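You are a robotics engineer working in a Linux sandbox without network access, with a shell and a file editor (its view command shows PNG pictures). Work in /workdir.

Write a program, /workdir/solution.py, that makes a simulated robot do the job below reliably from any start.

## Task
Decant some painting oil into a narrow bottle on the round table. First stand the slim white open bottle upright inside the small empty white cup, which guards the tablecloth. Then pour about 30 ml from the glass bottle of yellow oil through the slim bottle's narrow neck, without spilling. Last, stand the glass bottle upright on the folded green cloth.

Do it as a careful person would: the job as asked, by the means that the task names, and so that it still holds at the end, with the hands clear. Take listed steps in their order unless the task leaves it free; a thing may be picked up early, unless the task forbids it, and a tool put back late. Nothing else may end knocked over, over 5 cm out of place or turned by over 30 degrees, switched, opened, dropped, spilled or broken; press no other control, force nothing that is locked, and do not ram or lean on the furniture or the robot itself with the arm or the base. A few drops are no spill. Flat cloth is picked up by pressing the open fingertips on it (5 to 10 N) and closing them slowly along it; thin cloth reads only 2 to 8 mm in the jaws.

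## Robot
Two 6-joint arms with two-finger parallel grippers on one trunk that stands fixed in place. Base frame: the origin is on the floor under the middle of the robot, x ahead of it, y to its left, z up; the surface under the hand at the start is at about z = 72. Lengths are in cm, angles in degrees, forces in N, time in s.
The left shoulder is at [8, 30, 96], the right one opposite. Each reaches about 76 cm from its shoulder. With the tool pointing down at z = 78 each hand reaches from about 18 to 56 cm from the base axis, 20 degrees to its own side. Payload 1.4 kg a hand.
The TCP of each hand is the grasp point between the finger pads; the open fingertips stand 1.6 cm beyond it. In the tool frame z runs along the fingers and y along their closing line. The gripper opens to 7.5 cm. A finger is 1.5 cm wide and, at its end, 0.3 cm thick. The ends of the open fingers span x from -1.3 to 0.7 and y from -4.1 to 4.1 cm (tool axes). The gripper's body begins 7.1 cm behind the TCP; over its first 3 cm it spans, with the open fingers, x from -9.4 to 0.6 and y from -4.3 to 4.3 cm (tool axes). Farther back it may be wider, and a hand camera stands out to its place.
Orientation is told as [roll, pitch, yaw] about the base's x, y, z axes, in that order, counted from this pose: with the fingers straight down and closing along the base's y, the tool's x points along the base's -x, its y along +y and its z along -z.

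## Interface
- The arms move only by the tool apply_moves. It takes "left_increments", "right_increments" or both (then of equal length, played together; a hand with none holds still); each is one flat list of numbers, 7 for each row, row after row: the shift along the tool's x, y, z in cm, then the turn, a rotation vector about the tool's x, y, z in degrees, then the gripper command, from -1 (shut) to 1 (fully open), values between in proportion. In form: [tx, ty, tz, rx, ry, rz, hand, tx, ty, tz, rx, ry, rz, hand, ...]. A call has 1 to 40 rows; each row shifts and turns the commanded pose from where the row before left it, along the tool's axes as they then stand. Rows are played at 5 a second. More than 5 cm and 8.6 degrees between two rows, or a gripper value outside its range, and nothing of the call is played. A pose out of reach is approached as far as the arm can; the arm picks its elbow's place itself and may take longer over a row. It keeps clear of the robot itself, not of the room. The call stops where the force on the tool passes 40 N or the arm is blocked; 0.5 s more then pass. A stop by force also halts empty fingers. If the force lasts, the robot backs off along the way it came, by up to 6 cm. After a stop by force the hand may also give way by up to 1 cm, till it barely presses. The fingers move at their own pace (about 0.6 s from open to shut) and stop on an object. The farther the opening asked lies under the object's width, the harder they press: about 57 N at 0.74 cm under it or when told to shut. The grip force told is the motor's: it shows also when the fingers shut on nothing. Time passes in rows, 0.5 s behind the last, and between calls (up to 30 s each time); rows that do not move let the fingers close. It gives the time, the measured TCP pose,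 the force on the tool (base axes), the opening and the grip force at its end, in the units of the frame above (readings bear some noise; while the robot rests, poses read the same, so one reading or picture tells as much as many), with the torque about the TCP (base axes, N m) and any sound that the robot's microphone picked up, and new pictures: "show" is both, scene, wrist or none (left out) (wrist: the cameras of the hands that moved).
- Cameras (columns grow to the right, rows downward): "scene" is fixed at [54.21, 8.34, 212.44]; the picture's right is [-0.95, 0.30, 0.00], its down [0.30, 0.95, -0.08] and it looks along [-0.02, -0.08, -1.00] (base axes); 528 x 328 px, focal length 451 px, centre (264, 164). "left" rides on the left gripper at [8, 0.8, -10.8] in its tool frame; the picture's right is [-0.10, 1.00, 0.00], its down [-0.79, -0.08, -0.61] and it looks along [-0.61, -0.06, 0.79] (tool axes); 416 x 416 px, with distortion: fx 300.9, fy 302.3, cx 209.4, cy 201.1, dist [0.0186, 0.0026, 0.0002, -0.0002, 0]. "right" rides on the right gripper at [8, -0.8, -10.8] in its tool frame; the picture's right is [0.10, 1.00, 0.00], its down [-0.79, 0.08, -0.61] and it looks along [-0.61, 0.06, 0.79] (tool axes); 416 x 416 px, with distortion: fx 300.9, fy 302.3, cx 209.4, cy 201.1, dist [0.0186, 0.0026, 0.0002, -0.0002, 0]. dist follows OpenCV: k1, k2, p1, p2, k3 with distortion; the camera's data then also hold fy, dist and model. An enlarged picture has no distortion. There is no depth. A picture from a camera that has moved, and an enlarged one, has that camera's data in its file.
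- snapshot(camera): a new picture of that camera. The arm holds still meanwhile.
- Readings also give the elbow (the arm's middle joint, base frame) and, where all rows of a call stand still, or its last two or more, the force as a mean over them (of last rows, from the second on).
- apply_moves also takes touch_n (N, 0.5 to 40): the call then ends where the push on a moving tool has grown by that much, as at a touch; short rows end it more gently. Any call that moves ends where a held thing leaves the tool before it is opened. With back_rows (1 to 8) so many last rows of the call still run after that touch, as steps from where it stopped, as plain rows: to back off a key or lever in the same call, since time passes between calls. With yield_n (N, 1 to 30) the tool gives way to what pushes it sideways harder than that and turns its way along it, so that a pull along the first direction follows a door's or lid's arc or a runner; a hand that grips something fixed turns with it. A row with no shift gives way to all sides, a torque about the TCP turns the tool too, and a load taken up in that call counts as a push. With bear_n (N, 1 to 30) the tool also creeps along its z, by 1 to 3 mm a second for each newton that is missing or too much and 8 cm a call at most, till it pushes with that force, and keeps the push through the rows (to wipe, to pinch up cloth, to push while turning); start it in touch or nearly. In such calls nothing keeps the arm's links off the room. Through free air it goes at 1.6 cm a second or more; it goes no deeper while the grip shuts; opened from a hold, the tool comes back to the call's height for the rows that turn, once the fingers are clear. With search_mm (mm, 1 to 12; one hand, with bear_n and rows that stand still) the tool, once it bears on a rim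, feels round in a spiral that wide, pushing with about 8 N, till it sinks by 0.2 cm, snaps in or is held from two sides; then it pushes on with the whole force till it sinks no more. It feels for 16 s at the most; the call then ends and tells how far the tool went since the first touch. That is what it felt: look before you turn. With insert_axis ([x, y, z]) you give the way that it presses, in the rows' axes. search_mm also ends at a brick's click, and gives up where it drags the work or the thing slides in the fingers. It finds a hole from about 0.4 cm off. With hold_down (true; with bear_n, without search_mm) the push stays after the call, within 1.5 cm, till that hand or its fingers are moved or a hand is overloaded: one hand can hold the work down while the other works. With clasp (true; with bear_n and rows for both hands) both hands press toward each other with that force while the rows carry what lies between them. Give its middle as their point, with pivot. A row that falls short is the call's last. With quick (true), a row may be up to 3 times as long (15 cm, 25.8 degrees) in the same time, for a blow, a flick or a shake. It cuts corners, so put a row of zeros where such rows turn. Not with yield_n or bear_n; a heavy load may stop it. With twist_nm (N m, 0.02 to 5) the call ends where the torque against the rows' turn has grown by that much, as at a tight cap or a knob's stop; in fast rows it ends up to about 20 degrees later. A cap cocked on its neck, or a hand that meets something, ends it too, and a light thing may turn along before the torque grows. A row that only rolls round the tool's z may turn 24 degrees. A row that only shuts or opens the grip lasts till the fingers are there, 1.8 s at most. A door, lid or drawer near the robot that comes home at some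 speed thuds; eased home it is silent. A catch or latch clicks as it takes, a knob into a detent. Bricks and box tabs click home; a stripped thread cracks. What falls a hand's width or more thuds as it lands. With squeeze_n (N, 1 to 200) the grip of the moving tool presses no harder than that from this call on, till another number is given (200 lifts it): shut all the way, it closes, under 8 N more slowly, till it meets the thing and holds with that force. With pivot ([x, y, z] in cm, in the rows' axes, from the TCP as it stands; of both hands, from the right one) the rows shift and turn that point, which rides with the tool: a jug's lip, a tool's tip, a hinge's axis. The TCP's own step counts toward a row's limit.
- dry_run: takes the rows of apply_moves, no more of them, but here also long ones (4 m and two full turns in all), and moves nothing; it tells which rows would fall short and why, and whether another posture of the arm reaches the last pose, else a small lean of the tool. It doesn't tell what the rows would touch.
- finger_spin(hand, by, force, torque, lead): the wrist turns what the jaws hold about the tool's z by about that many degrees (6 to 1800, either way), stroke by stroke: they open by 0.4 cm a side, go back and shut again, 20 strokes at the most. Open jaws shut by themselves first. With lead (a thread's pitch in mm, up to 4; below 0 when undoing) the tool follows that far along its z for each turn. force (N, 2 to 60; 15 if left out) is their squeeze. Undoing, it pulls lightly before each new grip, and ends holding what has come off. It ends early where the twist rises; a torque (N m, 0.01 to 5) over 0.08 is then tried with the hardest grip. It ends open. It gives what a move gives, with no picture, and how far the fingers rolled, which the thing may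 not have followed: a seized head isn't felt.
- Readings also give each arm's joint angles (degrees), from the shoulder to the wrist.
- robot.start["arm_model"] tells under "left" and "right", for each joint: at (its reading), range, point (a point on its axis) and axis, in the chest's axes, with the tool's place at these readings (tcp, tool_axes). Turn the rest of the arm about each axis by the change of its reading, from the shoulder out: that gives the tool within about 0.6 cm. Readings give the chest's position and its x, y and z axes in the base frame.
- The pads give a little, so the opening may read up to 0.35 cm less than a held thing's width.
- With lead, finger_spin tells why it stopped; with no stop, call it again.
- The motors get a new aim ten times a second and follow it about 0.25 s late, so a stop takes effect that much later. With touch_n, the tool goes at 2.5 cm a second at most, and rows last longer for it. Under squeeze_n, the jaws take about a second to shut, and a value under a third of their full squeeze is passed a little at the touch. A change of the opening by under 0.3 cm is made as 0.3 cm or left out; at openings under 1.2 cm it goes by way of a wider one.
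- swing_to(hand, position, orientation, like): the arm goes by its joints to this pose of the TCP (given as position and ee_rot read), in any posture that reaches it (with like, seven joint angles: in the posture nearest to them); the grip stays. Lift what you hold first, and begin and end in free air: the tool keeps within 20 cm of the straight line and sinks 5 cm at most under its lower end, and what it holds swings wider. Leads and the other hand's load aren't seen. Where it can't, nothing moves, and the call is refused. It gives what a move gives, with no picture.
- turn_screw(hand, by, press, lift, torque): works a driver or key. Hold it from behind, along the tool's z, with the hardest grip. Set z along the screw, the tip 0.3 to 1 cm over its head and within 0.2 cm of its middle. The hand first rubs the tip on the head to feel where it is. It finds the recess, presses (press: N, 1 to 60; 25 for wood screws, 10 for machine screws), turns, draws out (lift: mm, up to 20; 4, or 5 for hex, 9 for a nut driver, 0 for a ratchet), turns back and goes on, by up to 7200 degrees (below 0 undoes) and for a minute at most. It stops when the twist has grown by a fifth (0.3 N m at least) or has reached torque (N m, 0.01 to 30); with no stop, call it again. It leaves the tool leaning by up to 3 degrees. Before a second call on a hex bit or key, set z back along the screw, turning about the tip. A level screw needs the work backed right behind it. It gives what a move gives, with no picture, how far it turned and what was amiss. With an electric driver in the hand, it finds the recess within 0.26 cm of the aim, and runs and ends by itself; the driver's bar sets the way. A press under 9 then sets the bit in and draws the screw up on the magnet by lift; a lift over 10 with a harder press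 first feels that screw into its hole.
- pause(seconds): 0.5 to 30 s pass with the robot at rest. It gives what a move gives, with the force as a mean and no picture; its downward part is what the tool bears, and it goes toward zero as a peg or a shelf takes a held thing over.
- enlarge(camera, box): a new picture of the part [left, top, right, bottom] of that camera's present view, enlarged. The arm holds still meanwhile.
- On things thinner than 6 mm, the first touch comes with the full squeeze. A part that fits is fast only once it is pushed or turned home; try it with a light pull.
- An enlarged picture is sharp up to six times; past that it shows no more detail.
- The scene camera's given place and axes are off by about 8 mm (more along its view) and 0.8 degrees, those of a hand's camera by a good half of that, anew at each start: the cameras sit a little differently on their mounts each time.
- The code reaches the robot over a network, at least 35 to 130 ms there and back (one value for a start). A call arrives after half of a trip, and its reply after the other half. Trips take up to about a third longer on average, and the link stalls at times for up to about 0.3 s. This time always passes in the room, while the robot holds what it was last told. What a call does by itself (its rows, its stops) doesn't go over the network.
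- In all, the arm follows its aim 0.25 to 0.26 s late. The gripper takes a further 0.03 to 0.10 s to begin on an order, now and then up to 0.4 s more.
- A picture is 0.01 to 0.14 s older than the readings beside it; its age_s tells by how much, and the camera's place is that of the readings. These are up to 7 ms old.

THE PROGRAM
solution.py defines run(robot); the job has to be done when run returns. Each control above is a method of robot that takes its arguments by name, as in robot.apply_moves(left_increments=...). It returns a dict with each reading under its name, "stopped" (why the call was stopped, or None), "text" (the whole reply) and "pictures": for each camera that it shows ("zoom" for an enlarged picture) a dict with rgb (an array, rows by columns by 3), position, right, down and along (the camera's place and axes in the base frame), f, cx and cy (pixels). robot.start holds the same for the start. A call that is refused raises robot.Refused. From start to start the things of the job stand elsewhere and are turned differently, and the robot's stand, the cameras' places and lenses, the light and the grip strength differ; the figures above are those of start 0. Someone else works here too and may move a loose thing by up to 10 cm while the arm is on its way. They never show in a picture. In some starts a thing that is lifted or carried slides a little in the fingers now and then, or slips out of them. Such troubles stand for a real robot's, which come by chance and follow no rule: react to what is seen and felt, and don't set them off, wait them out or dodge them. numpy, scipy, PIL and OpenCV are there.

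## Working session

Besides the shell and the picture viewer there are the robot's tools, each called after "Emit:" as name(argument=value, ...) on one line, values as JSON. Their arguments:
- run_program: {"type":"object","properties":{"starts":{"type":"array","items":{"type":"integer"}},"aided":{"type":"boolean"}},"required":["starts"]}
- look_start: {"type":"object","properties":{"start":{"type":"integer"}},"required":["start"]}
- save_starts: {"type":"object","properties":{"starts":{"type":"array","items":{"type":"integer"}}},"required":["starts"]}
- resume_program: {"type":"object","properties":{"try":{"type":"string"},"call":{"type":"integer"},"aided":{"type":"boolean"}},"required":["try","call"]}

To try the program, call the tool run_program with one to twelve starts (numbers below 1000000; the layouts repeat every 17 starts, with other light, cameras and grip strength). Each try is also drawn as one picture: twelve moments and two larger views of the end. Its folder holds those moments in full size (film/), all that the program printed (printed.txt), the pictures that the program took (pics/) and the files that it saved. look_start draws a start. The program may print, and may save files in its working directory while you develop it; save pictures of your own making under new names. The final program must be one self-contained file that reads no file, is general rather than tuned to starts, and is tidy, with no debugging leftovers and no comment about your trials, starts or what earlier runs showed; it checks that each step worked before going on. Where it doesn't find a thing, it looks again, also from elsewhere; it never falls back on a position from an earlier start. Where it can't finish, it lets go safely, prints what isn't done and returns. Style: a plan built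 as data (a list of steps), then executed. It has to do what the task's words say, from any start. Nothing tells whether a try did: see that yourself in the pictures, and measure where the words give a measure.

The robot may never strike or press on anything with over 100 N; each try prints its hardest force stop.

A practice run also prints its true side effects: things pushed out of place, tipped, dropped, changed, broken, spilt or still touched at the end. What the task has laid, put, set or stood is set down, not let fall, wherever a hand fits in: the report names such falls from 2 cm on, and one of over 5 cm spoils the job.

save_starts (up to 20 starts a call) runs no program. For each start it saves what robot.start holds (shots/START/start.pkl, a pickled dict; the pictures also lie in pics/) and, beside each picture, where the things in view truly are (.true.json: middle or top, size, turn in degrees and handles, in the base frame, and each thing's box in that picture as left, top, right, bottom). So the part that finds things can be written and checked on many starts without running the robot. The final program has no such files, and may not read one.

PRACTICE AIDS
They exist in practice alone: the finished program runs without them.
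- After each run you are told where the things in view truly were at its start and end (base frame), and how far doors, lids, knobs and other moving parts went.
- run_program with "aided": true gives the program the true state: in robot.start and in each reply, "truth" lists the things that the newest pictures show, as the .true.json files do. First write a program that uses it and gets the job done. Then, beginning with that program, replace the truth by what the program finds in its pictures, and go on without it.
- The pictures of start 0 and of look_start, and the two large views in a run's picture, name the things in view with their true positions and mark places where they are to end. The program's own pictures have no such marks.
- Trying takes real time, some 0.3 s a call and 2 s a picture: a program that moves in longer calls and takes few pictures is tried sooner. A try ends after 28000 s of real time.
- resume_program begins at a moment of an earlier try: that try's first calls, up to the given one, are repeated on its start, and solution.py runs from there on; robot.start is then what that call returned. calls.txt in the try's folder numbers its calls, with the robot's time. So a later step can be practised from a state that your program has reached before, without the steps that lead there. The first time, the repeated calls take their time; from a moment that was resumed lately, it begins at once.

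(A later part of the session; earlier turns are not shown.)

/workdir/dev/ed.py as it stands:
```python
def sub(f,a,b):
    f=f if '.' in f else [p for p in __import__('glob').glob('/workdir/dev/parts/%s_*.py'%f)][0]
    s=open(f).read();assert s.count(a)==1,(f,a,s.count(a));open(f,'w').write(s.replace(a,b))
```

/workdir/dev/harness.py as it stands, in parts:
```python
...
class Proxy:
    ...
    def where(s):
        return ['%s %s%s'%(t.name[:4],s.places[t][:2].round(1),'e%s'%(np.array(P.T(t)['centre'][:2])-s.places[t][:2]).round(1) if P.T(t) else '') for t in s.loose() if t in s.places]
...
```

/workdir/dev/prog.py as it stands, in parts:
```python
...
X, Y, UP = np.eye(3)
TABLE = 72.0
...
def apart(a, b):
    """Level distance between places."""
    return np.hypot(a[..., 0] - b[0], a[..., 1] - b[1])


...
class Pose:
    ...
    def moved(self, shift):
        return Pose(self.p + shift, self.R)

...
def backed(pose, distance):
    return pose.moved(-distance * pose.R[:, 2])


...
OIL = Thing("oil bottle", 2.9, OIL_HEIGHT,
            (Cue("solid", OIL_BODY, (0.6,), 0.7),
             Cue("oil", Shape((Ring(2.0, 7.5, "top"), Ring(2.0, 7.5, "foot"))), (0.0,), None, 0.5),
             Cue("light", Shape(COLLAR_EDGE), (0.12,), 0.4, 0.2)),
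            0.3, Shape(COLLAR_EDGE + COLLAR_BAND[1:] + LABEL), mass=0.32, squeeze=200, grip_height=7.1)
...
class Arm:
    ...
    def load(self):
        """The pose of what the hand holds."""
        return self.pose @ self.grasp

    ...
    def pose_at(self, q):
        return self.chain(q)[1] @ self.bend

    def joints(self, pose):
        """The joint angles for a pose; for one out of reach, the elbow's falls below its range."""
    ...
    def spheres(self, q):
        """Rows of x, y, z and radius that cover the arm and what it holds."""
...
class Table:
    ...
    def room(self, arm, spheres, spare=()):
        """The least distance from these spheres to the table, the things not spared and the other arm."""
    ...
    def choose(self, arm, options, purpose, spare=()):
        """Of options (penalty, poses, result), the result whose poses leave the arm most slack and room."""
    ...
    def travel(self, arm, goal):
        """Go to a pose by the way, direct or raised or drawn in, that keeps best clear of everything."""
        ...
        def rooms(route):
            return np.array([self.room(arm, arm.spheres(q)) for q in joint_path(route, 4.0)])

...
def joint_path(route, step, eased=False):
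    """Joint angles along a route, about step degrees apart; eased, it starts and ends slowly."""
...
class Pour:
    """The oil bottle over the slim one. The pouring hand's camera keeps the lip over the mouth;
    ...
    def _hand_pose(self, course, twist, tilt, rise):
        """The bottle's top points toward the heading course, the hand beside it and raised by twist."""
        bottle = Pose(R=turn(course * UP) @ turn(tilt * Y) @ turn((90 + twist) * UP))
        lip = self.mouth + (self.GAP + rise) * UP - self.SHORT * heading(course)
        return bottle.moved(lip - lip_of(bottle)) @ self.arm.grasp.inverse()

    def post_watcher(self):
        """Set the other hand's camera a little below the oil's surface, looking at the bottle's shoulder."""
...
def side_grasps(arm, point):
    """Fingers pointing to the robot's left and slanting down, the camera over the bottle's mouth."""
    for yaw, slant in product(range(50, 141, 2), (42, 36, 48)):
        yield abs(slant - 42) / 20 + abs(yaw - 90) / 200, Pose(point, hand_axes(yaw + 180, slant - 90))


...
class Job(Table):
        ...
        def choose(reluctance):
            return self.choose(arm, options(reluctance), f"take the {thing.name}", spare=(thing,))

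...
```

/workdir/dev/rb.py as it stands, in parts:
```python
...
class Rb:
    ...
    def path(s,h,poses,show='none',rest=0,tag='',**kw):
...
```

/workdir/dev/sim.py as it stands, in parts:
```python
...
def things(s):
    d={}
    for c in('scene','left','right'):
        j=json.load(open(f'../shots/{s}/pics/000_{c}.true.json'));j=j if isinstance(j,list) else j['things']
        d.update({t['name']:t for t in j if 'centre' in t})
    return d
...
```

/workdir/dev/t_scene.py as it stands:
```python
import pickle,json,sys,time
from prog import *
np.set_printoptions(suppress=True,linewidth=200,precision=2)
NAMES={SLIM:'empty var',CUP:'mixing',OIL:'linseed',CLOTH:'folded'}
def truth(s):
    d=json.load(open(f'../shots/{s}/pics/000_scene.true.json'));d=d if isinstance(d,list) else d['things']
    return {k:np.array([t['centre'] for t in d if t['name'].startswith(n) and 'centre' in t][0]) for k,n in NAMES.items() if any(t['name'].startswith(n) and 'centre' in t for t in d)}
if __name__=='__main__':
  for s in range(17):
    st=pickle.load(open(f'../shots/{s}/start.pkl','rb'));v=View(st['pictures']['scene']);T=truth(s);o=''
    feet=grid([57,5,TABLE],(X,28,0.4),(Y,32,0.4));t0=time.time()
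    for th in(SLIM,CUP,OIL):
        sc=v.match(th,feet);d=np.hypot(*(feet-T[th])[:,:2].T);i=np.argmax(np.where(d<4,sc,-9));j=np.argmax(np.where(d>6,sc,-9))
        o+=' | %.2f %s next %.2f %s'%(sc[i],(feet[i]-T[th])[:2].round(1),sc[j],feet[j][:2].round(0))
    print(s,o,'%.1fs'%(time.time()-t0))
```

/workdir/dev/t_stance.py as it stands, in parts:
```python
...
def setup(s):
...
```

View /workdir/dev/m.png

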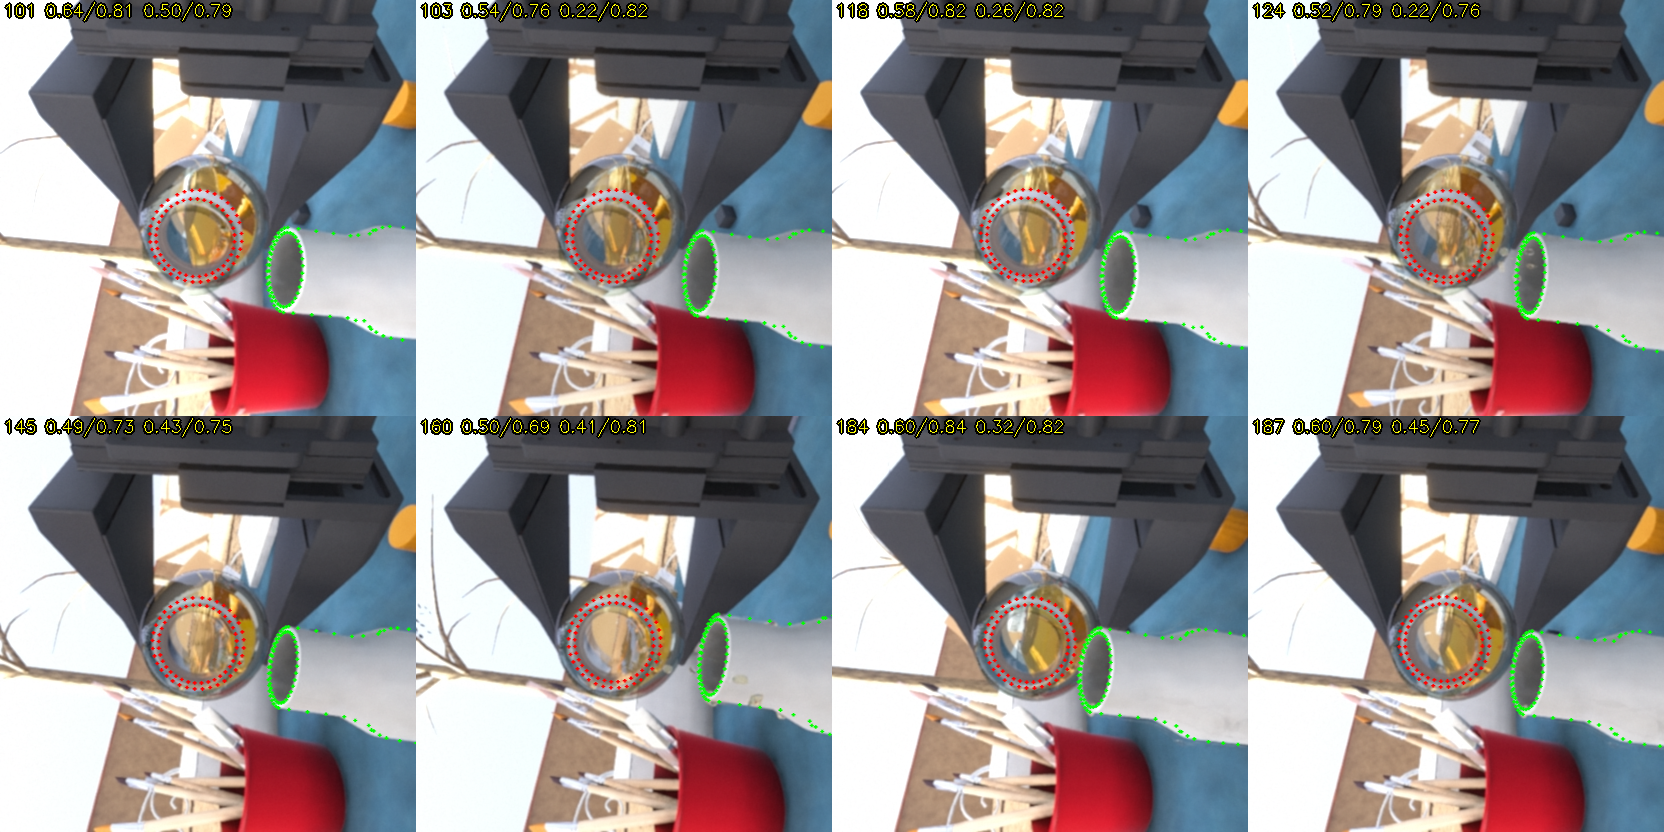

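```bash
cd /workdir/dev; cat t_stream.py; python t_stream.py 040/167
```

```text
"""Crops of the stream from both cameras."""
import sys,glob
from replay import *
ims=[]
for a in sys.argv[1:]:
    R=load(a.replace('/','_start'));L=open('/workdir/runs/'+a.replace('/','_start')+'/trace.txt').read().split('\n')
    ns=[int(l.split()[0]) for l in L if 'GAUGE' in l and float(l.split('head')[1].split()[0])>0.33]
    for n in (ns[len(ns)//3],ns[len(ns)*3//4]):
        r=[r for r in R if r['n']==n-1][0];v=View(r['pic'],Pose(*r['corr']));m=[m for m in r['marks'] if m['thing']=='MOUTH'][0];S=Pose(*m['seen'])
        c=v.project(S.at(15.5)).astype(int);im=np.pad(r['pic']['rgb'],((90,90),(90,90),(0,0)))[c[1]:c[1]+180,c[0]:c[0]+180]
        im=np.ascontiguousarray(np.rot90(im,1));im=cv2.resize(im,(260,260),interpolation=cv2.INTER_CUBIC);cv2.putText(im,f'{a} {n}',(3,16),0,0.5,(255,0,0),1);ims.append(im)
        r=[r for r in R if r['n']==n][0];v=View(r['pic'],Pose(*r['corr']));B=Pose(*r['marks'][0]['seen'])
        c=v.project(lip_of(B)-0.8*UP).astype(int);im=np.pad(r['pic']['rgb'],((90,90),(90,90),(0,0)))[c[1]:c[1]+180,c[0]:c[0]+180]
        ims.append(cv2.resize(np.ascontiguousarray(im[::-1,::-1]),(260,260),interpolation=cv2.INTER_CUBIC))
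sheet(ims,8)
```

View /workdir/dev/m.png

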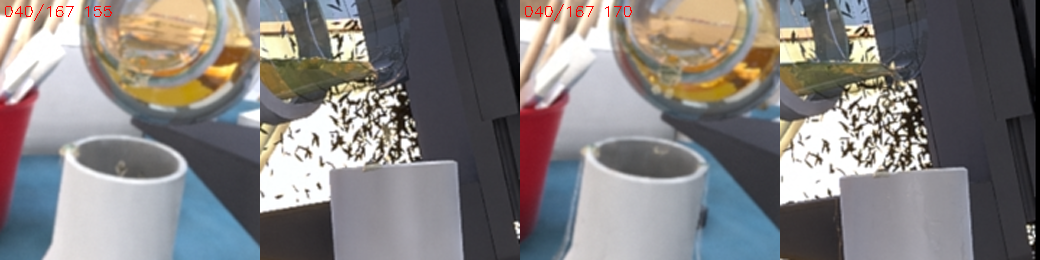

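```bash
cd /workdir/runs; for r in 040_start167 040_start172; do echo == $r; grep -v GAP $r/trace.txt | sed -n '/^1[0-9] /,/^34 /p' | grep -vE "watch|KEYS" | cut -c1-170; done; echo; for f in 039*/trace.txt 040*/trace.txt; do echo $f $(grep -B3 "## see that it stands" $f | head -3 | grep -oE "T \[.*" | head -1) $(grep "flanks" $f | tail -1 | cut -d' ' -f5-); done
```

```text
== 040_start167
10 t24   see SHADED sc 0.87 q 0.85 (0.15 0.85 0.85 0.85 0.85) d [ 0.17 -0.48 -0.17] lean [-0.   0.1  0. ] true-place [ 0.8   1.05 -2.05]
11 t26 l 1 at [67.8  7.3 84.4] err [ 0.09 -0.06  0.15] dq [ 0.   0.  -0.2 -0.  -0.1  0.1] sl 21 op 7.51
12 t30 GRIP 2.93 [-0.08  0.05 10.34] bend [-0.14  7.28  1.04]
13 t34 l 14 at [67.6  7.4 94.7] err [-0.08  0.07 -0.56] dq [ 0.   0.4 -0.1  0.4 -0.  -0. ] sl 14 op 2.93 T [68.3  8.6 89.7] 1
14 t34   inhand true-own [-0.39 -1.3  -2.14] tilt 1 own 1
14 t34   flanks q 0.93 foot [0.15 0.1  0.  ] d [-0.03  0.02  0.  ]
14 t34 ## stand the slim bottle in the cup
15 t42 l 29 at [51.8 18.1 86. ] err [-0.16 -0.03 -0.18] dq [-0.2  0.1  0.2  0.   0.3 -0.2] sl 33 op 2.87 T [50.8 19.2 82.2] 25
17 t42   inhand true-own [-0.77 -0.71 -1.12] tilt 25 own 29
17 t42   see CUP sc 0.98 q 0.86 (0.87 0.86 0.86 0.86 0.86) d [0.84 0.91 0.83] lean [ 1.2 -1.   0. ] true-place [ 0.06  0.34 -0.83]
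18 t48 l 17 at [58.   7.7 94.4] err [-0.06  0.03  0.07] dq [-0.  -0.2  0.1  0.2  0.1 -0.1] sl 34 op 2.87 T [59.1  8.7 89.1] 4
19 t48   inhand true-own [-0.66 -1.29 -2.42] tilt 4 own 0
19 t48   flanks q 0.94 foot [-0.24  0.04  0.  ] d [-0.    0.02  0.  ]
20 t49 l 2 at [58.1  7.7 93.4] err [-0.01  0.02  0.15] dq [ 0.  -0.2  0.1 -0.  -0.   0. ] sl 35 op 2.87 T [59.1  8.7 88.1] 4
21 t53 l 12 at [58.   7.9 86.3] err [-0.08  0.18 -0.28] dq [ 0.1  0.1  0.1  0.2 -0.   0. ] sl 38 op 2.87 T [58.9  8.7 80.8] 4
22 t53   inhand true-own [-0.6  -1.08 -2.66] tilt 4 own 0
22 t53 SLID slim bottle [0.  0.  0.7] 0.00
22 t53   flanks q 0.53 foot [-0.33  0.01  0.  ] d [-0.01  0.03  0.  ]
22 t53   see RIM sc 0.99 q 0.95 (0.49 0.95) d [-0.6  -0.55  0.22] lean [-0.3  0.2 -0. ] true-place [ 0.86  0.89 -2.27]
23 t55 l 4 at [57.5  7.2 87.4] err [ 0.04  0.05 -0.09] dq [ 0.2  0.1  0.3 -0.7 -0.5  0.1] sl 38 op 2.87 T [58.6  8.3 81.9] 4
24 t55   inhand true-own [-0.57 -1.42 -1.97] tilt 4 own 0
24 t55   flanks q 0.72 foot [-0.3  -0.01  0.  ] d [-0.04  0.04 -0.  ]
24 t55   see RIM sc 1.00 q 1.00 (1.00 1.00) d [-0.21 -0.2   0.03] lean [-0.4  0.2  0. ] true-place [ 1.07  1.09 -2.3 ]
25 t56 l 1 at [57.6  7.1 87.4] err [ 0.15 -0.04  0.33] dq [ 0.  -0.2  0.  -0.5 -0.  -0.2] sl 38 op 2.87 T [58.8  8.2 81.9] 5
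26 t58 l 3 at [57.4  7.1 86.4] err [-0.12 -0.01 -0.2 ] dq [-0.1  0.1 -0.1  0.6  0.1  0.2] sl 38 op 2.87 T [58.4  8.3 80.9] 4
27 t59 l 3 at [57.5  7.1 86.3] err [-0.03 -0.02  0.06] dq [-0.  -0.1 -0.1  0.4 -0.1  0. ] sl 38 op 2.87 T [58.5  8.2 80.8] 4
28 t61 l 2 at [57.4  7.2 85.6] err [-0.09  0.07 -0.18] dq [-0.   0.1 -0.   0.4  0.2  0.1] sl 38 op 2.87 T [58.4  8.3 80.2] 4
29 t62 l 3 at [57.4  7.  85.5] err [-0.05 -0.12  0.1 ] dq [-0.1 -0.1 -0.1  0.3  0.  -0. ] sl 39 op 2.87 T [58.5  8.1 80. ] 4
30 t64 l 2 at [57.6  7.1 85.5] err [ 0.09 -0.05  0.44] dq [ 0.  -0.4 -0.   0.  -0.1  0. ] sl 39 op 2.87 T [58.7  8.1 80. ] 4
31 t65 l 3 at [57.7  6.9 85.4] err [ 0.25 -0.2   0.81] dq [-0.1 -0.6 -0.2 -0.2  0.1 -0. ] sl 39 op 2.87 T [58.9  8.  80. ] 5
32 t67 l 3 at [57.4  7.2 85.4] err [-0.06  0.03 -0.01] dq [-0.  -0.1  0.1  0.2  0.1 -0.1] sl 39 op 2.87 T [58.5  8.2 80. ] 4
33 t69 MOVED empty varnish bottle [58.5  8.2 80. ] -> [59.   8.1 79.9] tilt 0
34 t71 l 9 at [55.4  8.  95.3] err [ 0.04 -0.1  -0.1 ] dq [-0.2  0.2 -0.2 -0.   0.4 -0. ] sl 37 op 7.48
== 040_start172
10 t20   see SHADED sc 0.85 q 0.90 (0.90 0.90 0.90) d [ 0.34  0.02 -0.01] lean [ 0.1  0.1 -0. ] true-place [ 0.07 -0.27  0.19]
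11 t22 l 1 at [65.4 11.6 82.2] err [-0.04 -0.1   0.14] dq [-0.1 -0.2 -0.   0.2  0.1 -0.1] sl 20 op 7.52
12 t27 GRIP 2.88 [-0.04  0.1  10.38] bend [ 0.62  0.99 -0.55]
13 t30 l 14 at [65.5 11.6 92.7] err [ 0.04 -0.03 -0.34] dq [ 0.1  0.5 -0.3  0.1 -0.4  0.2] sl 12 op 2.88 T [65.6 11.4 88.9] 1
14 t30   inhand true-own [-0.27  0.28 -0.89] tilt 1 own 0
14 t30 SLID slim bottle [ 0.03 -0.03  1.  ] 1.53
14 t30   flanks q 0.97 foot [ 0.24 -0.07  0.01] d [-0.03  0.05  0.  ]
14 t30 ## stand the slim bottle in the cup
15 t38 l 30 at [48.6 17.8 87.9] err [-0.18  0.01 -0.21] dq [-0.  -0.1  0.5 -0.3 -0.  -0.2] sl 32 op 2.88 T [47.3 18.2 84.4] 23
17 t38   inhand true-own [-0.37  0.16  0.16] tilt 23 own 26
17 t38   see CUP sc 0.98 q 1.00 (1.00 1.00) d [-0.15 -0.32 -0.07] lean [-0.6  1.2 -0. ] true-place [ 0.62 -0.35  0.07]
18 t46 l 27 at [55.2  3.9 93.1] err [-0.02  0.14  0.03] dq [ 0.  -0.1  0.1  0.1  0.3  0. ] sl 28 op 2.88 T [55.5  3.7 89.1] 3
19 t46   inhand true-own [-0.35  0.17 -0.14] tilt 3 own 0
19 t46   flanks q 0.98 foot [-0.33 -0.06  0.01] d [-0.05  0.02  0.  ]
20 t48 l 2 at [55.4  3.7 92.2] err [ 0.11 -0.05  0.1 ] dq [ 0.  -0.   0.1 -0.4 -0.   0. ] sl 29 op 2.88 T [55.6  3.5 88.2] 4
21 t51 l 12 at [55.4  3.9 85.3] err [ 0.11  0.07 -0.07] dq [ 0.1  0.2 -0.2 -0.   0.1 -0.1] sl 33 op 2.88 T [55.5  3.6 81.3] 3
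22 t51   inhand true-own [-0.24  0.24 -0.14] tilt 3 own 0
22 t51   flanks q 0.70 foot [-0.39 -0.06  0.01] d [-0.06  0.02  0.  ]
22 t51   see RIM sc 1.00 q 1.00 (0.28 1.00) d [ 0.71 -0.12  0.32] lean [ 0.2 -0.2  0. ] true-place [-0.09 -0.24 -0.14]
23 t53 l 2 at [55.9  3.7 85.6] err [-0.11  0.02 -0.14] dq [-0.   0.1 -0.1  0.4 -0.   0.3] sl 31 op 2.88 T [56.   3.4 81.5] 3
24 t53   inhand true-own [-0.3   0.27 -0.19] tilt 3 own 0
24 t53   flanks q 0.88 foot [-0.46 -0.08  0.01] d [-0.08 -0.03  0.  ]
24 t53   see RIM sc 1.00 q 1.00 (1.00 1.00) d [0.06 0.   0.03] lean [ 0.2 -0.1 -0. ] true-place [-0.15 -0.24 -0.17]
25 t54 l 1 at [55.9  3.6 85.3] err [-0.03 -0.03  0.04] dq [-0.   0.  -0.3  0.4 -0.1  0.1] sl 31 op 2.88 T [56.1  3.4 81.3] 3
26 t56 l 2 at [56.   3.7 85. ] err [-0.02 -0.    0.14] dq [ 0.  -0.2 -0.1  0.2 -0.2 -0. ] sl 32 op 2.88 T [56.1  3.4 81. ] 3
27 t57 l 2 at [55.9  3.6 84.5] err [-0.06 -0.06  0.03] dq [-0.1 -0.1  0.1  0.   0.1 -0.1] sl 32 op 2.88 T [56.1  3.4 80.5] 3
28 t59 l 3 at [55.8  3.7 84. ] err [-0.2  -0.01 -0.09] dq [-0.1 -0.2  0.4 -0.   0.1 -0.1] sl 32 op 2.88 T [56.   3.5 80. ] 3
29 t60 l 2 at [56.   3.6 84. ] err [ 0.02 -0.03  0.29] dq [-0.  -0.4  0.2 -0.2  0.1 -0.1] sl 32 op 2.88 T [56.2  3.4 80. ] 4
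30 t61 l 2 at [56.2  3.5 83.9] err [ 0.28 -0.15  0.65] dq [-0.  -0.5 -0.  -0.6  0.1 -0.1] sl 32 op 2.88 T [56.5  3.2 80. ] 5
31 t63 l 3 at [56.4  3.5 83.9] err [ 0.38 -0.2   1.04] dq [ 0.  -0.9 -0.1 -0.5 -0.1  0.1] sl 32 op 2.88 T [56.6  3.1 80. ] 5
32 t64 l 3 at [56.1  3.5 83.9] err [ 0.16 -0.19  0.01] dq [-0.1  0.2 -0.1 -0.6  0.1 -0.1] sl 32 op 2.88 T [56.4  3.3 80. ] 4
33 t66 MOVED empty varnish bottle [56.4  3.3 80. ] -> [56.8  3.  79.9] tilt 0
34 t69 l 9 at [54.   4.8 93.8] err [ 0.01  0.1  -0.23] dq [ 0.2  0.1  0.3 -0.3 -0.3  0.1] sl 30 op 7.48

039_start125/trace.txt T [58.5 6.4 79.9] 2 flanks q 0.95 foot [0.25 0.15 0.01] d [ 0.01 0.01 -0. ]
039_start135/trace.txt T [62.6 12.2 79.9] 2 flanks q 0.87 foot [-0.01 0.01 -0. ] d [ 0.02 -0.03 -0. ]
039_start137/trace.txt T [57. 16. 79.9] 2 flanks q 0.95 foot [-0.14 0.01 0. ] d [-0.02 0.02 -0. ]
039_start146/trace.txt T [59.7 16. 79.9] 1 flanks q 0.86 foot [0.17 0.02 0. ] d [-0.02 0.03 0. ]
039_start150/trace.txt T [58.9 7.9 79.9] 2 flanks q 0.83 foot [ 0.2 -0.03 0. ] d [-0.02 -0.07 0. ]
039_start153/trace.txt T [60.1 11. 80. ] 3 flanks q 0.92 foot [-0.05 0.08 0. ] d [-0.03 -0.03 0. ]
039_start160/trace.txt T [63.3 9.2 79.9] 1 flanks q 0.76 foot [ 0.34 -0.18 0.01] d [-0.07 -0.16 0. ]
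039_start161/trace.txt T [58.3 9.8 80. ] 5 flanks q 0.92 foot [ 0.02 -0.03 -0. ] d [-0.01 -0.01 0. ]
039_start162/trace.txt T [67.6 6.9 79.9] 2 flanks q 0.96 foot [ 0.07 -0.04 -0. ] d [-0.03 -0.12 0. ]
039_start163/trace.txt T [60.1 16.2 79.9] 2 flanks q 0.89 foot [ 0.06 -0.01 0. ] d [0.03 0.01 0. ]
039_start164/trace.txt T [58.8 5.7 79.9] 2 flanks q 0.73 foot [0.22 0.06 0. ] d [ 0.01 -0.1 -0. ]
039_start165/trace.txt T [55.9 13.1 79.9] 2 flanks q 0.92 foot [-0.12 0.03 0. ] d [-0. -0.01 -0. ]
040_start166/trace.txt T [52.7 2.3 79.9] 1 flanks q 0.31 foot [ 0.28 -0.06 0. ] d [ 0.03 -0.05 0. ]
040_start167/trace.txt T [58.5 8.2 80. ] 4 flanks q 0.72 foot [-0.3 -0.01 0. ] d [-0.04 0.04 -0. ]
040_start168/trace.txt T [61.9 6.2 79.9] 1 flanks q 0.78 foot [0.18 0.18 0. ] d [-0.08 0.1 -0. ]
040_start169/trace.txt T [62.8 12.5 80. ] 5 flanks q 0.75 foot [-0.52 0.12 0.01] d [ 0.02 0.1 -0. ]
040_start170/trace.txt T [60.2 11.1 79.9] 1 flanks q 0.71 foot [ 0.12 -0.02 0. ] d [-0.03 0.05 0. ]
040_start171/trace.txt T [57. 15.9 79.9] 0 flanks q 0.71 foot [ 0.07 -0.11 0. ] d [-0.04 0.02 0. ]
040_start172/trace.txt T [56.4 3.3 80. ] 4 flanks q 0.88 foot [-0.46 -0.08 0.01] d [-0.08 -0.03 0. ]
040_start173/trace.txt T [58.7 5.5 79.9] 2 flanks q 0.40 foot [-0.03 0.01 0. ] d [-0.04 -0.02 0. ]
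040_start174/trace.txt T [65.1 0.8 79.9] 0 flanks q 0.55 foot [0.09 0.01 0. ] d [-0.01 0. -0. ]
040_start175/trace.txt T [62.9 7.5 79.9] 1 flanks q 0.67 foot [ 0.05 -0.01 0. ] d [0.02 0.04 0. ]
040_start176/trace.txt T [58.6 6.5 79.9] 1 flanks q 0.61 foot [-0.06 -0.09 -0. ] d [-0.03 -0.16 -0. ]
040_start177/trace.txt T [63.2 8.9 79.9] 1 flanks q 0.52 foot [0.06 0.06 0. ] d [-0.04 -0.06 0. ]
```

```bash
cd /workdir/dev; cat t_stance.py; echo -----; cat replay.py; echo -----; cat t_near2.py; echo ----; cat ed.py build.sh stub.py; ls ../shots | tr '\n' ' '
```

```text
import pickle,sys
from prog import *
from t_scene import truth
np.set_printoptions(suppress=True,linewidth=200,precision=1)
def setup(s):
    class R: start=pickle.load(open(f'../shots/{s}/start.pkl','rb'))
    J=Job(R);T=truth(s);J.places={t:np.array([*T[t][:2],TABLE]) for t in(CUP,CLOTH)};J.places[SLIM]=J.places[CUP].copy();J.nested=True
    J.origins[OIL]=np.array([*T[OIL][:2],TABLE])
    a=J.right;a.held=OIL;a.mass=.32
    hand=Pose([0,0,7.1],hand_axes(270,42-90));g=hand.inverse();axis=unit(g.R[:,2]*[1,0,1]);toward=unit(axis*axis[2]-UP)
    a.grasp=Pose(g.at(10)-10*axis,np.stack([toward,np.cross(axis,toward),axis],1));J.link.readings['right_opening']=5.6
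    J.left.aim=J.left.joints(Pose(J.left.base*[0,1.1,0]+[31,0,TABLE+27],hand_axes(0,0)))
    return J
if __name__=='__main__':
  for s in range(17):
    J=setup(s);a=J.right;P=Pour(J,a,J.left);o='%2d %s now %d %d %d |'%(s,J.places[CUP][:2],P.course,P.twist,P.first_tilt)
    q=a.joints(P._hand_pose(P.course,P.twist,78,0));o+=' %.1f |'%np.linalg.norm(a._sag(q))
    for tw in(5,15,25,35,45):
        best=None
        for c in range(110,200,5):
            qs=[a.joints(P._hand_pose(c,tw,t,r)) for t,r in((52,2.6),(70,2),(90,0))];sl=min(map(a.slack,qs))
            n=max(np.linalg.norm(a._sag(q)) for q in qs)
            w=min(sl,10)/12-max(0,n-3.6)-abs(c-150)/150
            if best is None or w>best[0]: best=(w,c,sl,n)
        o+=' %d: c%d sl%3.0f n%.1f |'%(tw,*best[1:])
    print(o)
-----
"""replay.py RUN [cols scale n | n:m[:step]]: rerun the recorded locate calls with the present code."""
import sys,time
from show import *
np.set_printoptions(suppress=True,linewidth=200,precision=2)
def select(R,args):
    sel=[]
    for a in args:
        if ':' in a:
            b=[int(x) for x in a.split(':')];sel+=[r for r in R if b[0]<=r['n']<=b[1]][::b[2] if len(b)>2 else 1]
        else: sel+=[r for r in R if r['n']==int(a)]
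    return sel
def redo(r,quiet=False):
    v=View(r['pic'],Pose(*r['corr']))
    for m in r['marks']:
        if 'thing' not in m: continue
        t0=time.time();old=Pose(*m['seen']);E=Pose(*m['expected'])
        try: f=v.locate(getattr(prog,m['thing']),E,m['pivot'],m['spread'],*m['axes'])
        except Trouble as e: print(r['n'],m['thing'],'FAIL','was q %.2f'%m['q']);continue
        if not quiet: print(r['n'],m['thing'],'q %.2f (was %.2f)'%(f.quality,m['q']),'d',f.place-E.p,'top moved',f.seen.at(12)-old.at(12),'%.2fs'%(time.time()-t0))
        m['seen']=(f.seen.p,f.seen.R);m['q']=f.quality
if __name__=='__main__':
    R=load(sys.argv[1]);sel=select(R,sys.argv[4:]) if len(sys.argv)>4 else R
    for r in sel: redo(r)
    if len(sys.argv)>4: sheet([draw(r,float(sys.argv[3])) for r in sel],int(sys.argv[2]))
-----
import glob,pickle,sys,time,os,dataclasses
from draw import *
np.set_printoptions(suppress=True,precision=2,linewidth=220)
rep=dataclasses.replace
D=pickle.load(open('/tmp/near.pkl','rb'))
SH=rep(SLIM,cues=(Cue("white",SLIM_FLANKS,(0.25,),0.25),)+TIP.cues,enough=0.5)
rng=np.random.default_rng(1);ims=[]
for name,pic,corr,m in D:
    if m['spread'][0]!=1.0 or name.startswith('035_start135'): continue
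    v=View(pic,Pose(*corr));S=Pose(*m['seen']);E0=Pose(*m['expected']);out=[];t0=time.time()
    for t in range(4):
        E=E0.moved(rng.normal(0,1,3)*[0.3,0.3,0.3]*(t>0))
        try: f=v.locate(SH,E,m['pivot'],(1,1,0.8,0.3),*box(1.0,2.0,1/6));out.append([*(f.seen.p-S.p),f.quality])
        except Trouble: out.append([np.nan]*4)
        if t==0: first=f
    o=np.array(out)
    if np.isnan(o).any() or np.abs(o[0,:3]).max()>0.3 or o.std(0).max()>0.1:
        print(name,'q was %.2f'%m['q'],o[0],'sd',o.std(0),'%.2fs'%((time.time()-t0)/4));ims.append(overlay(pic,v,[(SLIM.shape,first.seen,(255,0,0))],1,name)[:,90:330])
sheet(ims,8)
----
def sub(f,a,b):
    f=f if '.' in f else [p for p in __import__('glob').glob('/workdir/dev/parts/%s_*.py'%f)][0]
    s=open(f).read();assert s.count(a)==1,(f,a,s.count(a));open(f,'w').write(s.replace(a,b))
#!/bin/bash
cd /workdir/dev; cat parts/*.py > prog.py
import sys
sys.path.insert(0,'/workdir/dev')
from harness import run
0 1 10 11 12 13 14 15 16 2 3 4 5 6 7 8 9 
```

```bash
cd /workdir/dev; rm -rf /tmp/parts_040; cp -r parts /tmp/parts_040
cat > t_route.py <<'E'
"""The oil bottle's way from its lift to the pour: height of its foot and tilt along the chosen route."""
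import prog
from t_stance import *
for s in range(17):
    J=setup(s);a=J.right;o=J.origins[OIL];a.held=None
    J.places[OIL]=o
    try:
        g=J.choose(a,((p,[backed(q,10),q,q.moved(7*UP)],q) for p,q in side_grasps(a,o+7.1*UP)),'x',spare=(OIL,))
    except Trouble: print(s,'no grasp');continue
    del J.places[OIL];a.held=OIL;a.aim=a.joints(g.moved(7*UP))
    type(a).pose=property(lambda s:s.pose_at(s.aim))
    P=Pour(J,a,J.left);paths=[]
    def fol(path,learn=True,arm=None): paths.append(path);arm.aim=path[-1]
    a.follow=lambda p,learn=True:fol(p,arm=a);J.left.follow=lambda p,learn=True:fol(p,arm=J.left)
    P.post_watcher();J.travel(a,P._hand_pose(P.course,P.twist,P.tilt,P.rise))
    L=[a.pose_at(q)@a.grasp for q in paths[-1]];k=np.linspace(0,len(L)-1,10).astype(int)
    print('%2d n%d room %.1f'%(s,len(L),min(J.room(a,a.spheres(q)) for q in paths[-1][:-5])),' '.join('%2.0f/%-2.0f'%(L[i].p[2]-TABLE,L[i].tilt) for i in k))
E
PYTHONPATH=.:$PYTHONPATH python t_route.py
```

```text
 0 n75 room 2.2  7/0   8/0  11/0  15/0  15/18 18/45 21/58 18/58 15/58 13/58
 1 n51 room 2.8  7/0   8/0  13/0  19/0  19/13 18/29 19/46 20/57 16/58 13/58
 2 n49 room 2.0  7/0   8/0   9/0  13/0  12/12 12/26 15/42 19/51 14/52 12/52
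 3 n32 room 2.5  7/0   7/2   8/6   9/15 11/24 14/37 17/46 17/52 14/52 12/52
 4 n53 room 2.5  7/0   8/0  12/0  20/0  19/13 17/27 18/41 19/52 14/52 12/52
 5 n30 room 3.6  7/0   7/2   7/8   8/18 10/29 15/45 19/55 18/58 15/58 13/58
 6 n56 room 1.9  7/0   8/0  13/0  19/0  20/14 21/32 25/48 20/52 15/52 12/52
 7 n46 room 3.1  7/0   8/0  10/0  13/0  12/17 13/35 17/50 19/58 15/58 13/58
 8 n49 room 2.0  7/0   8/0  10/0  14/1  12/14 13/27 16/42 19/52 14/52 12/52
 9 n46 room 2.8  7/0   8/0  12/0  13/8  12/24 14/41 18/55 22/64 17/64 15/64
10 n50 room 2.7  7/0   8/0  12/0  19/0  18/15 17/37 18/52 22/64 17/64 15/64
11 n47 room 2.1  7/0   8/0  12/0  18/0  19/10 18/25 18/39 19/51 15/52 12/52
12 n46 room 2.5  7/0   8/0  10/0  13/0  12/13 13/29 16/43 18/52 14/52 12/52
13 n44 room 2.1  7/0   7/1   8/7   9/15 11/25 13/34 16/44 19/52 14/52 12/52
14 n46 room 2.5  7/0   8/0  10/0  14/0  12/15 13/30 16/43 19/52 14/52 12/52
15 n42 room 2.7  7/0   8/0  10/0  12/0  12/13 13/27 16/43 19/52 14/52 12/52
16 n50 room 2.7  7/0   8/0  10/0  13/1  11/19 12/41 16/55 21/64 17/64 15/64
```

```bash
cd /workdir/dev; cat > /tmp/e.py <<'E'
from ed import sub
sub('e','''        def rooms(route):
            return np.array([self.room(arm, arm.spheres(q)) for q in joint_path(route, 4.0)])

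        def spills(route):
            steepest = max(50, arm.load.tilt, (goal @ arm.grasp).tilt) + 3
            return any((arm.pose_at(q) @ arm.grasp).tilt > steepest for q in joint_path(route, 4.0))

        def cost(route):
            if arm.held is OIL and spills(route):
                return math.inf
            return np.sum(np.maximum(5 - rooms(route), 0) ** 3 + 0.5)
''','''        def rooms(route):
            return np.array([self.room(arm, arm.spheres(q)) for q in joint_path(route, 4.0)])

        def carelessness(route):
            """The open oil bottle is carried low, and never tilted much more than it has to be."""
            loads = [arm.pose_at(q) @ arm.grasp for q in joint_path(route, 4.0)]
            if max(load.tilt for load in loads) > max(50, arm.load.tilt, (goal @ arm.grasp).tilt) + 3:
                return math.inf
            return 0.6 * sum(max(0.0, load.p[2] - TABLE - 9) for load in loads)

        def cost(route):
            return np.sum(np.maximum(5 - rooms(route), 0) ** 3 + 0.5) + (carelessness(route) if arm.held is OIL else 0)
''')
E
PYTHONPATH=.:$PYTHONPATH python /tmp/e.py; ./build.sh; PYTHONPATH=.:$PYTHONPATH python t_route.py
```

```text
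 0 n74 room 2.2  7/0   7/0   7/0   7/0   7/3  13/39 21/58 18/58 15/58 13/58
 1 n81 room 2.6  7/0   7/0   7/0   7/2   7/17 10/32 14/45 19/55 16/58 13/58
 2 n49 room 2.0  7/0   8/0   9/0  13/0  12/12 12/26 15/42 19/51 14/52 12/52
 3 n62 room 1.9  7/0   7/0   7/0   7/0   7/0   7/0  10/21 17/46 15/52 12/52
 4 n50 room 2.6  7/0   7/2   7/6   7/16  9/25 12/36 15/45 19/52 14/52 12/52
 5 n30 room 3.6  7/0   7/2   7/8   8/18 10/29 15/45 19/55 18/58 15/58 13/58
 6 n50 room 1.9  7/0   8/0  10/0  14/1  14/17 19/36 26/51 19/52 14/52 12/52
 7 n46 room 3.1  7/0   8/0  10/0  13/0  12/17 13/35 17/50 19/58 15/58 13/58
 8 n49 room 2.0  7/0   8/0  10/0  14/1  12/14 13/27 16/42 19/52 14/52 12/52
 9 n74 room 2.5  7/0   7/0   7/0   7/0   7/0   7/22 12/43 19/59 18/64 15/64
10 n49 room 2.7  7/0   8/0  10/0  13/1  11/20 12/38 17/55 22/64 17/64 15/64
11 n45 room 2.1  7/0   7/0   9/0  12/0  12/10 13/26 15/41 19/52 14/52 12/52
12 n46 room 2.5  7/0   8/0  10/0  13/0  12/13 13/29 16/43 18/52 14/52 12/52
13 n44 room 2.1  7/0   7/1   8/7   9/15 11/25 13/34 16/44 19/52 14/52 12/52
14 n46 room 2.5  7/0   8/0  10/0  14/0  12/15 13/30 16/43 19/52 14/52 12/52
15 n42 room 2.7  7/0   8/0  10/0  12/0  12/13 13/27 16/43 19/52 14/52 12/52
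16 n50 room 2.7  7/0   8/0  10/0  13/1  11/19 12/41 16/55 21/64 17/64 15/64
```

```bash
cd /workdir/dev; cat t_clut.py | head -40; python - <<'E'
import json,glob
f=glob.glob('/workdir/shots/0/pics/*scene*.true.json')[0];d=json.load(open(f));d=d if isinstance(d,list) else d.get('things',d)
for t in d: print({k:v for k,v in t.items() if k!='box'})
E
```

```text
import pickle,json
from prog import *
from draw import *
from sim import things
ims=[]
for name in ('red brush pot','water tub'):
  for s in range(17):
    st=pickle.load(open(f'../shots/{s}/start.pkl','rb'));p=st['pictures']['scene'];v=View(p);t=things(s).get(name)
    if not t: print(s,name,'none');continue
    u=v.project(np.array(t['centre'])).round().astype(int)+45
    im=np.pad(p['rgb'],((90,90),(90,90),(0,0)))[u[1]:u[1]+90,u[0]:u[0]+90]
    im=np.ascontiguousarray(cv2.resize(im,None,fx=1.7,fy=1.7,interpolation=cv2.INTER_CUBIC));cv2.putText(im,'%d %d,%d'%(s,*t['centre'][:2]),(2,12),0,.45,(255,255,0),1);ims.append(im)
sheet(ims,9)
{'name': 'empty varnish bottle', 'centre': [68.7, 18.0, 79.5], 'size': [3.0, 3.0, 15.0], 'yaw': -38.0, 'tilt': 0, 'foot_top_z': [72.0, 87.0]}
{'name': 'mixing cup', 'top': [59.4, 11.3, 72.4], 'size': [4.1, 4.1], 'yaw': -166.0}
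{'name': 'linseed oil bottle', 'centre': [46.6, 9.3, 79.1], 'size': [5.8, 5.7, 14.3], 'yaw': 124.0, 'tilt': 0, 'foot_top_z': [72.0, 86.3]}
{'name': 'folded cleaning cloth', 'centre': [54.2, -10.3, 73.0], 'size': [16.1, 16.8, 2.0], 'yaw': -43.0, 'tilt': 0, 'foot_top_z': [71.9, 74.1]}
{'name': 'water tub', 'centre': [50.3, -41.3, 78.2], 'size': [12.7, 12.4, 12.4], 'yaw': -153.0, 'tilt': 0, 'foot_top_z': [72.0, 84.4]}
{'name': 'mixing cup', 'centre': [59.4, 11.3, 75.5], 'size': [7.4, 7.2, 7.0], 'yaw': -166.0, 'tilt': 0, 'foot_top_z': [72.0, 79.0]}
{'name': 'paint tube', 'centre': [65.2, -30.9, 72.7], 'size': [2.3, 1.7, 9.4], 'yaw': 130.0, 'tilt': 85, 'foot_top_z': [71.4, 74.0]}
{'name': 'paint tube', 'centre': [66.8, -32.6, 72.7], 'size': [2.3, 1.7, 9.4], 'yaw': 130.0, 'tilt': 85, 'foot_top_z': [71.4, 74.0]}
{'name': 'white bottle cap', 'centre': [33.9, 1.4, 73.1], 'size': [3.4, 3.4, 2.2], 'yaw': -135.0, 'tilt': 0, 'foot_top_z': [72.0, 74.2]}
{'name': 'tube cap', 'centre': [68.8, -27.8, 73.1], 'size': [1.4, 1.4, 1.2], 'yaw': 130.0, 'tilt': 85, 'foot_top_z': [72.4, 73.9]}
{'name': 'paint tube', 'centre': [68.4, -34.3, 72.7], 'size': [2.3, 1.7, 9.4], 'yaw': 130.0, 'tilt': 85, 'foot_top_z': [71.4, 74.0]}
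{'name': 'narrow white paintbrush', 'centre': [72.8, 28.8, 79.2], 'size': [2.8, 0.9, 16.5], 'yaw': -157.0, 'tilt': 36, 'foot_top_z': [71.8, 86.6]}
{'name': 'tube cap', 'centre': [70.4, -29.6, 73.1], 'size': [1.4, 1.4, 1.2], 'yaw': 130.0, 'tilt': 85, 'foot_top_z': [72.4, 73.9]}
{'name': 'paint tube', 'centre': [69.7, -36.3, 72.7], 'size': [2.3, 1.7, 9.4], 'yaw': 130.0, 'tilt': 85, 'foot_top_z': [71.4, 74.0]}
{'name': 'tube cap', 'centre': [72.0, -31.3, 73.1], 'size': [1.4, 1.4, 1.2], 'yaw': 130.0, 'tilt': 85, 'foot_top_z': [72.4, 73.9]}
{'name': 'red brush pot', 'centre': [73.8, 30.3, 77.0], 'size': [11.1, 11.1, 10.0], 'yaw': -135.0, 'tilt': 0, 'foot_top_z': [72.0, 82.0]}
```

```bash
cd /workdir/dev; cat >> t_route.py <<'E'
    from sim import things
    T=things(s);S=np.vstack([a.spheres(q) for q in paths[-1]]);res=[]
    for n,t in T.items():
        if 'centre' in t and not n.startswith(('empty','mixing','linseed')):
            out=apart(S,t['centre'])-max(t['size'][:2])/2;over=S[:,2]-t['foot_top_z'][1]
            res.append((round(float((np.where(out>0,np.hypot(out,np.maximum(over,0)),over)-S[:,3]).min()),1),n))
    print('      ',sorted(res)[:3],' xy',' '.join('%.0f,%.0f'%tuple(L[i].p[:2]) for i in k))
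E
PYTHONPATH=.:$PYTHONPATH python t_route.py | grep xy
```

```text
       [(4.6, 'white bottle cap'), (7.1, 'folded cleaning cloth'), (15.3, 'red brush pot')]  xy 47,9 46,9 45,7 43,5 40,2 56,3 66,3 69,5 71,6 72,7
       [(4.9, 'white bottle cap'), (5.8, 'folded cleaning cloth'), (10.6, 'red brush pot')]  xy 41,-1 40,-2 37,-4 35,-7 45,-3 55,2 63,7 67,11 69,13 69,13
       [(8.5, 'folded cleaning cloth'), (8.5, 'white bottle cap'), (14.6, 'red brush pot')]  xy 45,-7 45,-8 45,-10 45,-14 51,-12 58,-9 64,-3 68,1 68,1 68,1
       [(5.3, 'folded cleaning cloth'), (10.6, 'white bottle cap'), (14.8, 'red brush pot')]  xy 63,-6 63,-6 62,-7 61,-8 58,-9 55,-10 61,-6 69,1 70,3 70,3
       [(4.2, 'folded cleaning cloth'), (6.1, 'white bottle cap'), (16.0, 'water tub')]  xy 44,-13 45,-13 48,-13 54,-12 60,-11 67,-9 72,-7 75,-5 75,-5 75,-5
       [(8.3, 'folded cleaning cloth'), (15.0, 'red brush pot'), (16.5, 'narrow white paintbrush')]  xy 61,-7 62,-7 63,-6 65,-5 68,-4 72,-1 73,1 74,1 74,1 74,1
       [(8.8, 'white bottle cap'), (9.1, 'folded cleaning cloth'), (15.4, 'red brush pot')]  xy 47,4 47,4 48,1 49,-3 56,-1 64,2 70,4 71,5 70,5 70,4
       [(9.0, 'white bottle cap'), (10.6, 'folded cleaning cloth'), (15.7, 'red brush pot')]  xy 48,4 48,3 49,1 49,-3 56,-2 64,-0 71,2 74,3 74,3 74,3
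       [(9.4, 'folded cleaning cloth'), (11.0, 'white bottle cap'), (11.6, 'red brush pot')]  xy 51,1 51,1 52,-2 53,-6 57,-3 63,1 68,5 70,9 70,9 70,9
       [(8.3, 'folded cleaning cloth'), (9.1, 'white bottle cap'), (11.1, 'red brush pot')]  xy 59,-6 58,-6 57,-7 54,-8 50,-10 60,-8 71,-5 77,-1 79,-0 79,-0
       [(6.9, 'white bottle cap'), (9.2, 'red brush pot'), (10.1, 'narrow white paintbrush')]  xy 45,3 46,2 46,-0 47,-4 55,-2 63,2 70,7 73,11 73,11 73,11
       [(6.8, 'white bottle cap'), (8.9, 'folded cleaning cloth'), (9.8, 'orange bottle cap')]  xy 46,-8 47,-8 47,-10 47,-14 52,-13 60,-8 67,-2 70,4 70,4 70,4
       [(8.0, 'red brush pot'), (8.2, 'folded cleaning cloth'), (9.1, 'white bottle cap')]  xy 42,1 42,1 43,-2 43,-5 50,-3 58,2 64,7 67,11 67,11 67,11
       [(8.6, 'folded cleaning cloth'), (15.2, 'white bottle cap'), (20.4, 'red brush pot')]  xy 60,-4 60,-4 61,-3 63,-2 64,-1 64,-0 65,0 64,1 64,1 64,1
       [(7.5, 'folded cleaning cloth'), (8.4, 'white bottle cap'), (13.5, 'red brush pot')]  xy 51,-1 51,-2 52,-5 52,-8 57,-6 63,-2 67,2 70,5 70,5 70,5
       [(8.2, 'folded cleaning cloth'), (9.4, 'white bottle cap'), (17.7, 'red brush pot')]  xy 49,0 50,-0 50,-3 51,-6 55,-6 62,-4 69,-1 72,1 73,1 72,1
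       [(8.7, 'folded cleaning cloth'), (9.8, 'white bottle cap'), (11.8, 'red brush pot')]  xy 49,3 49,3 50,0 51,-4 58,-2 67,1 73,4 76,7 76,7 76,7
```

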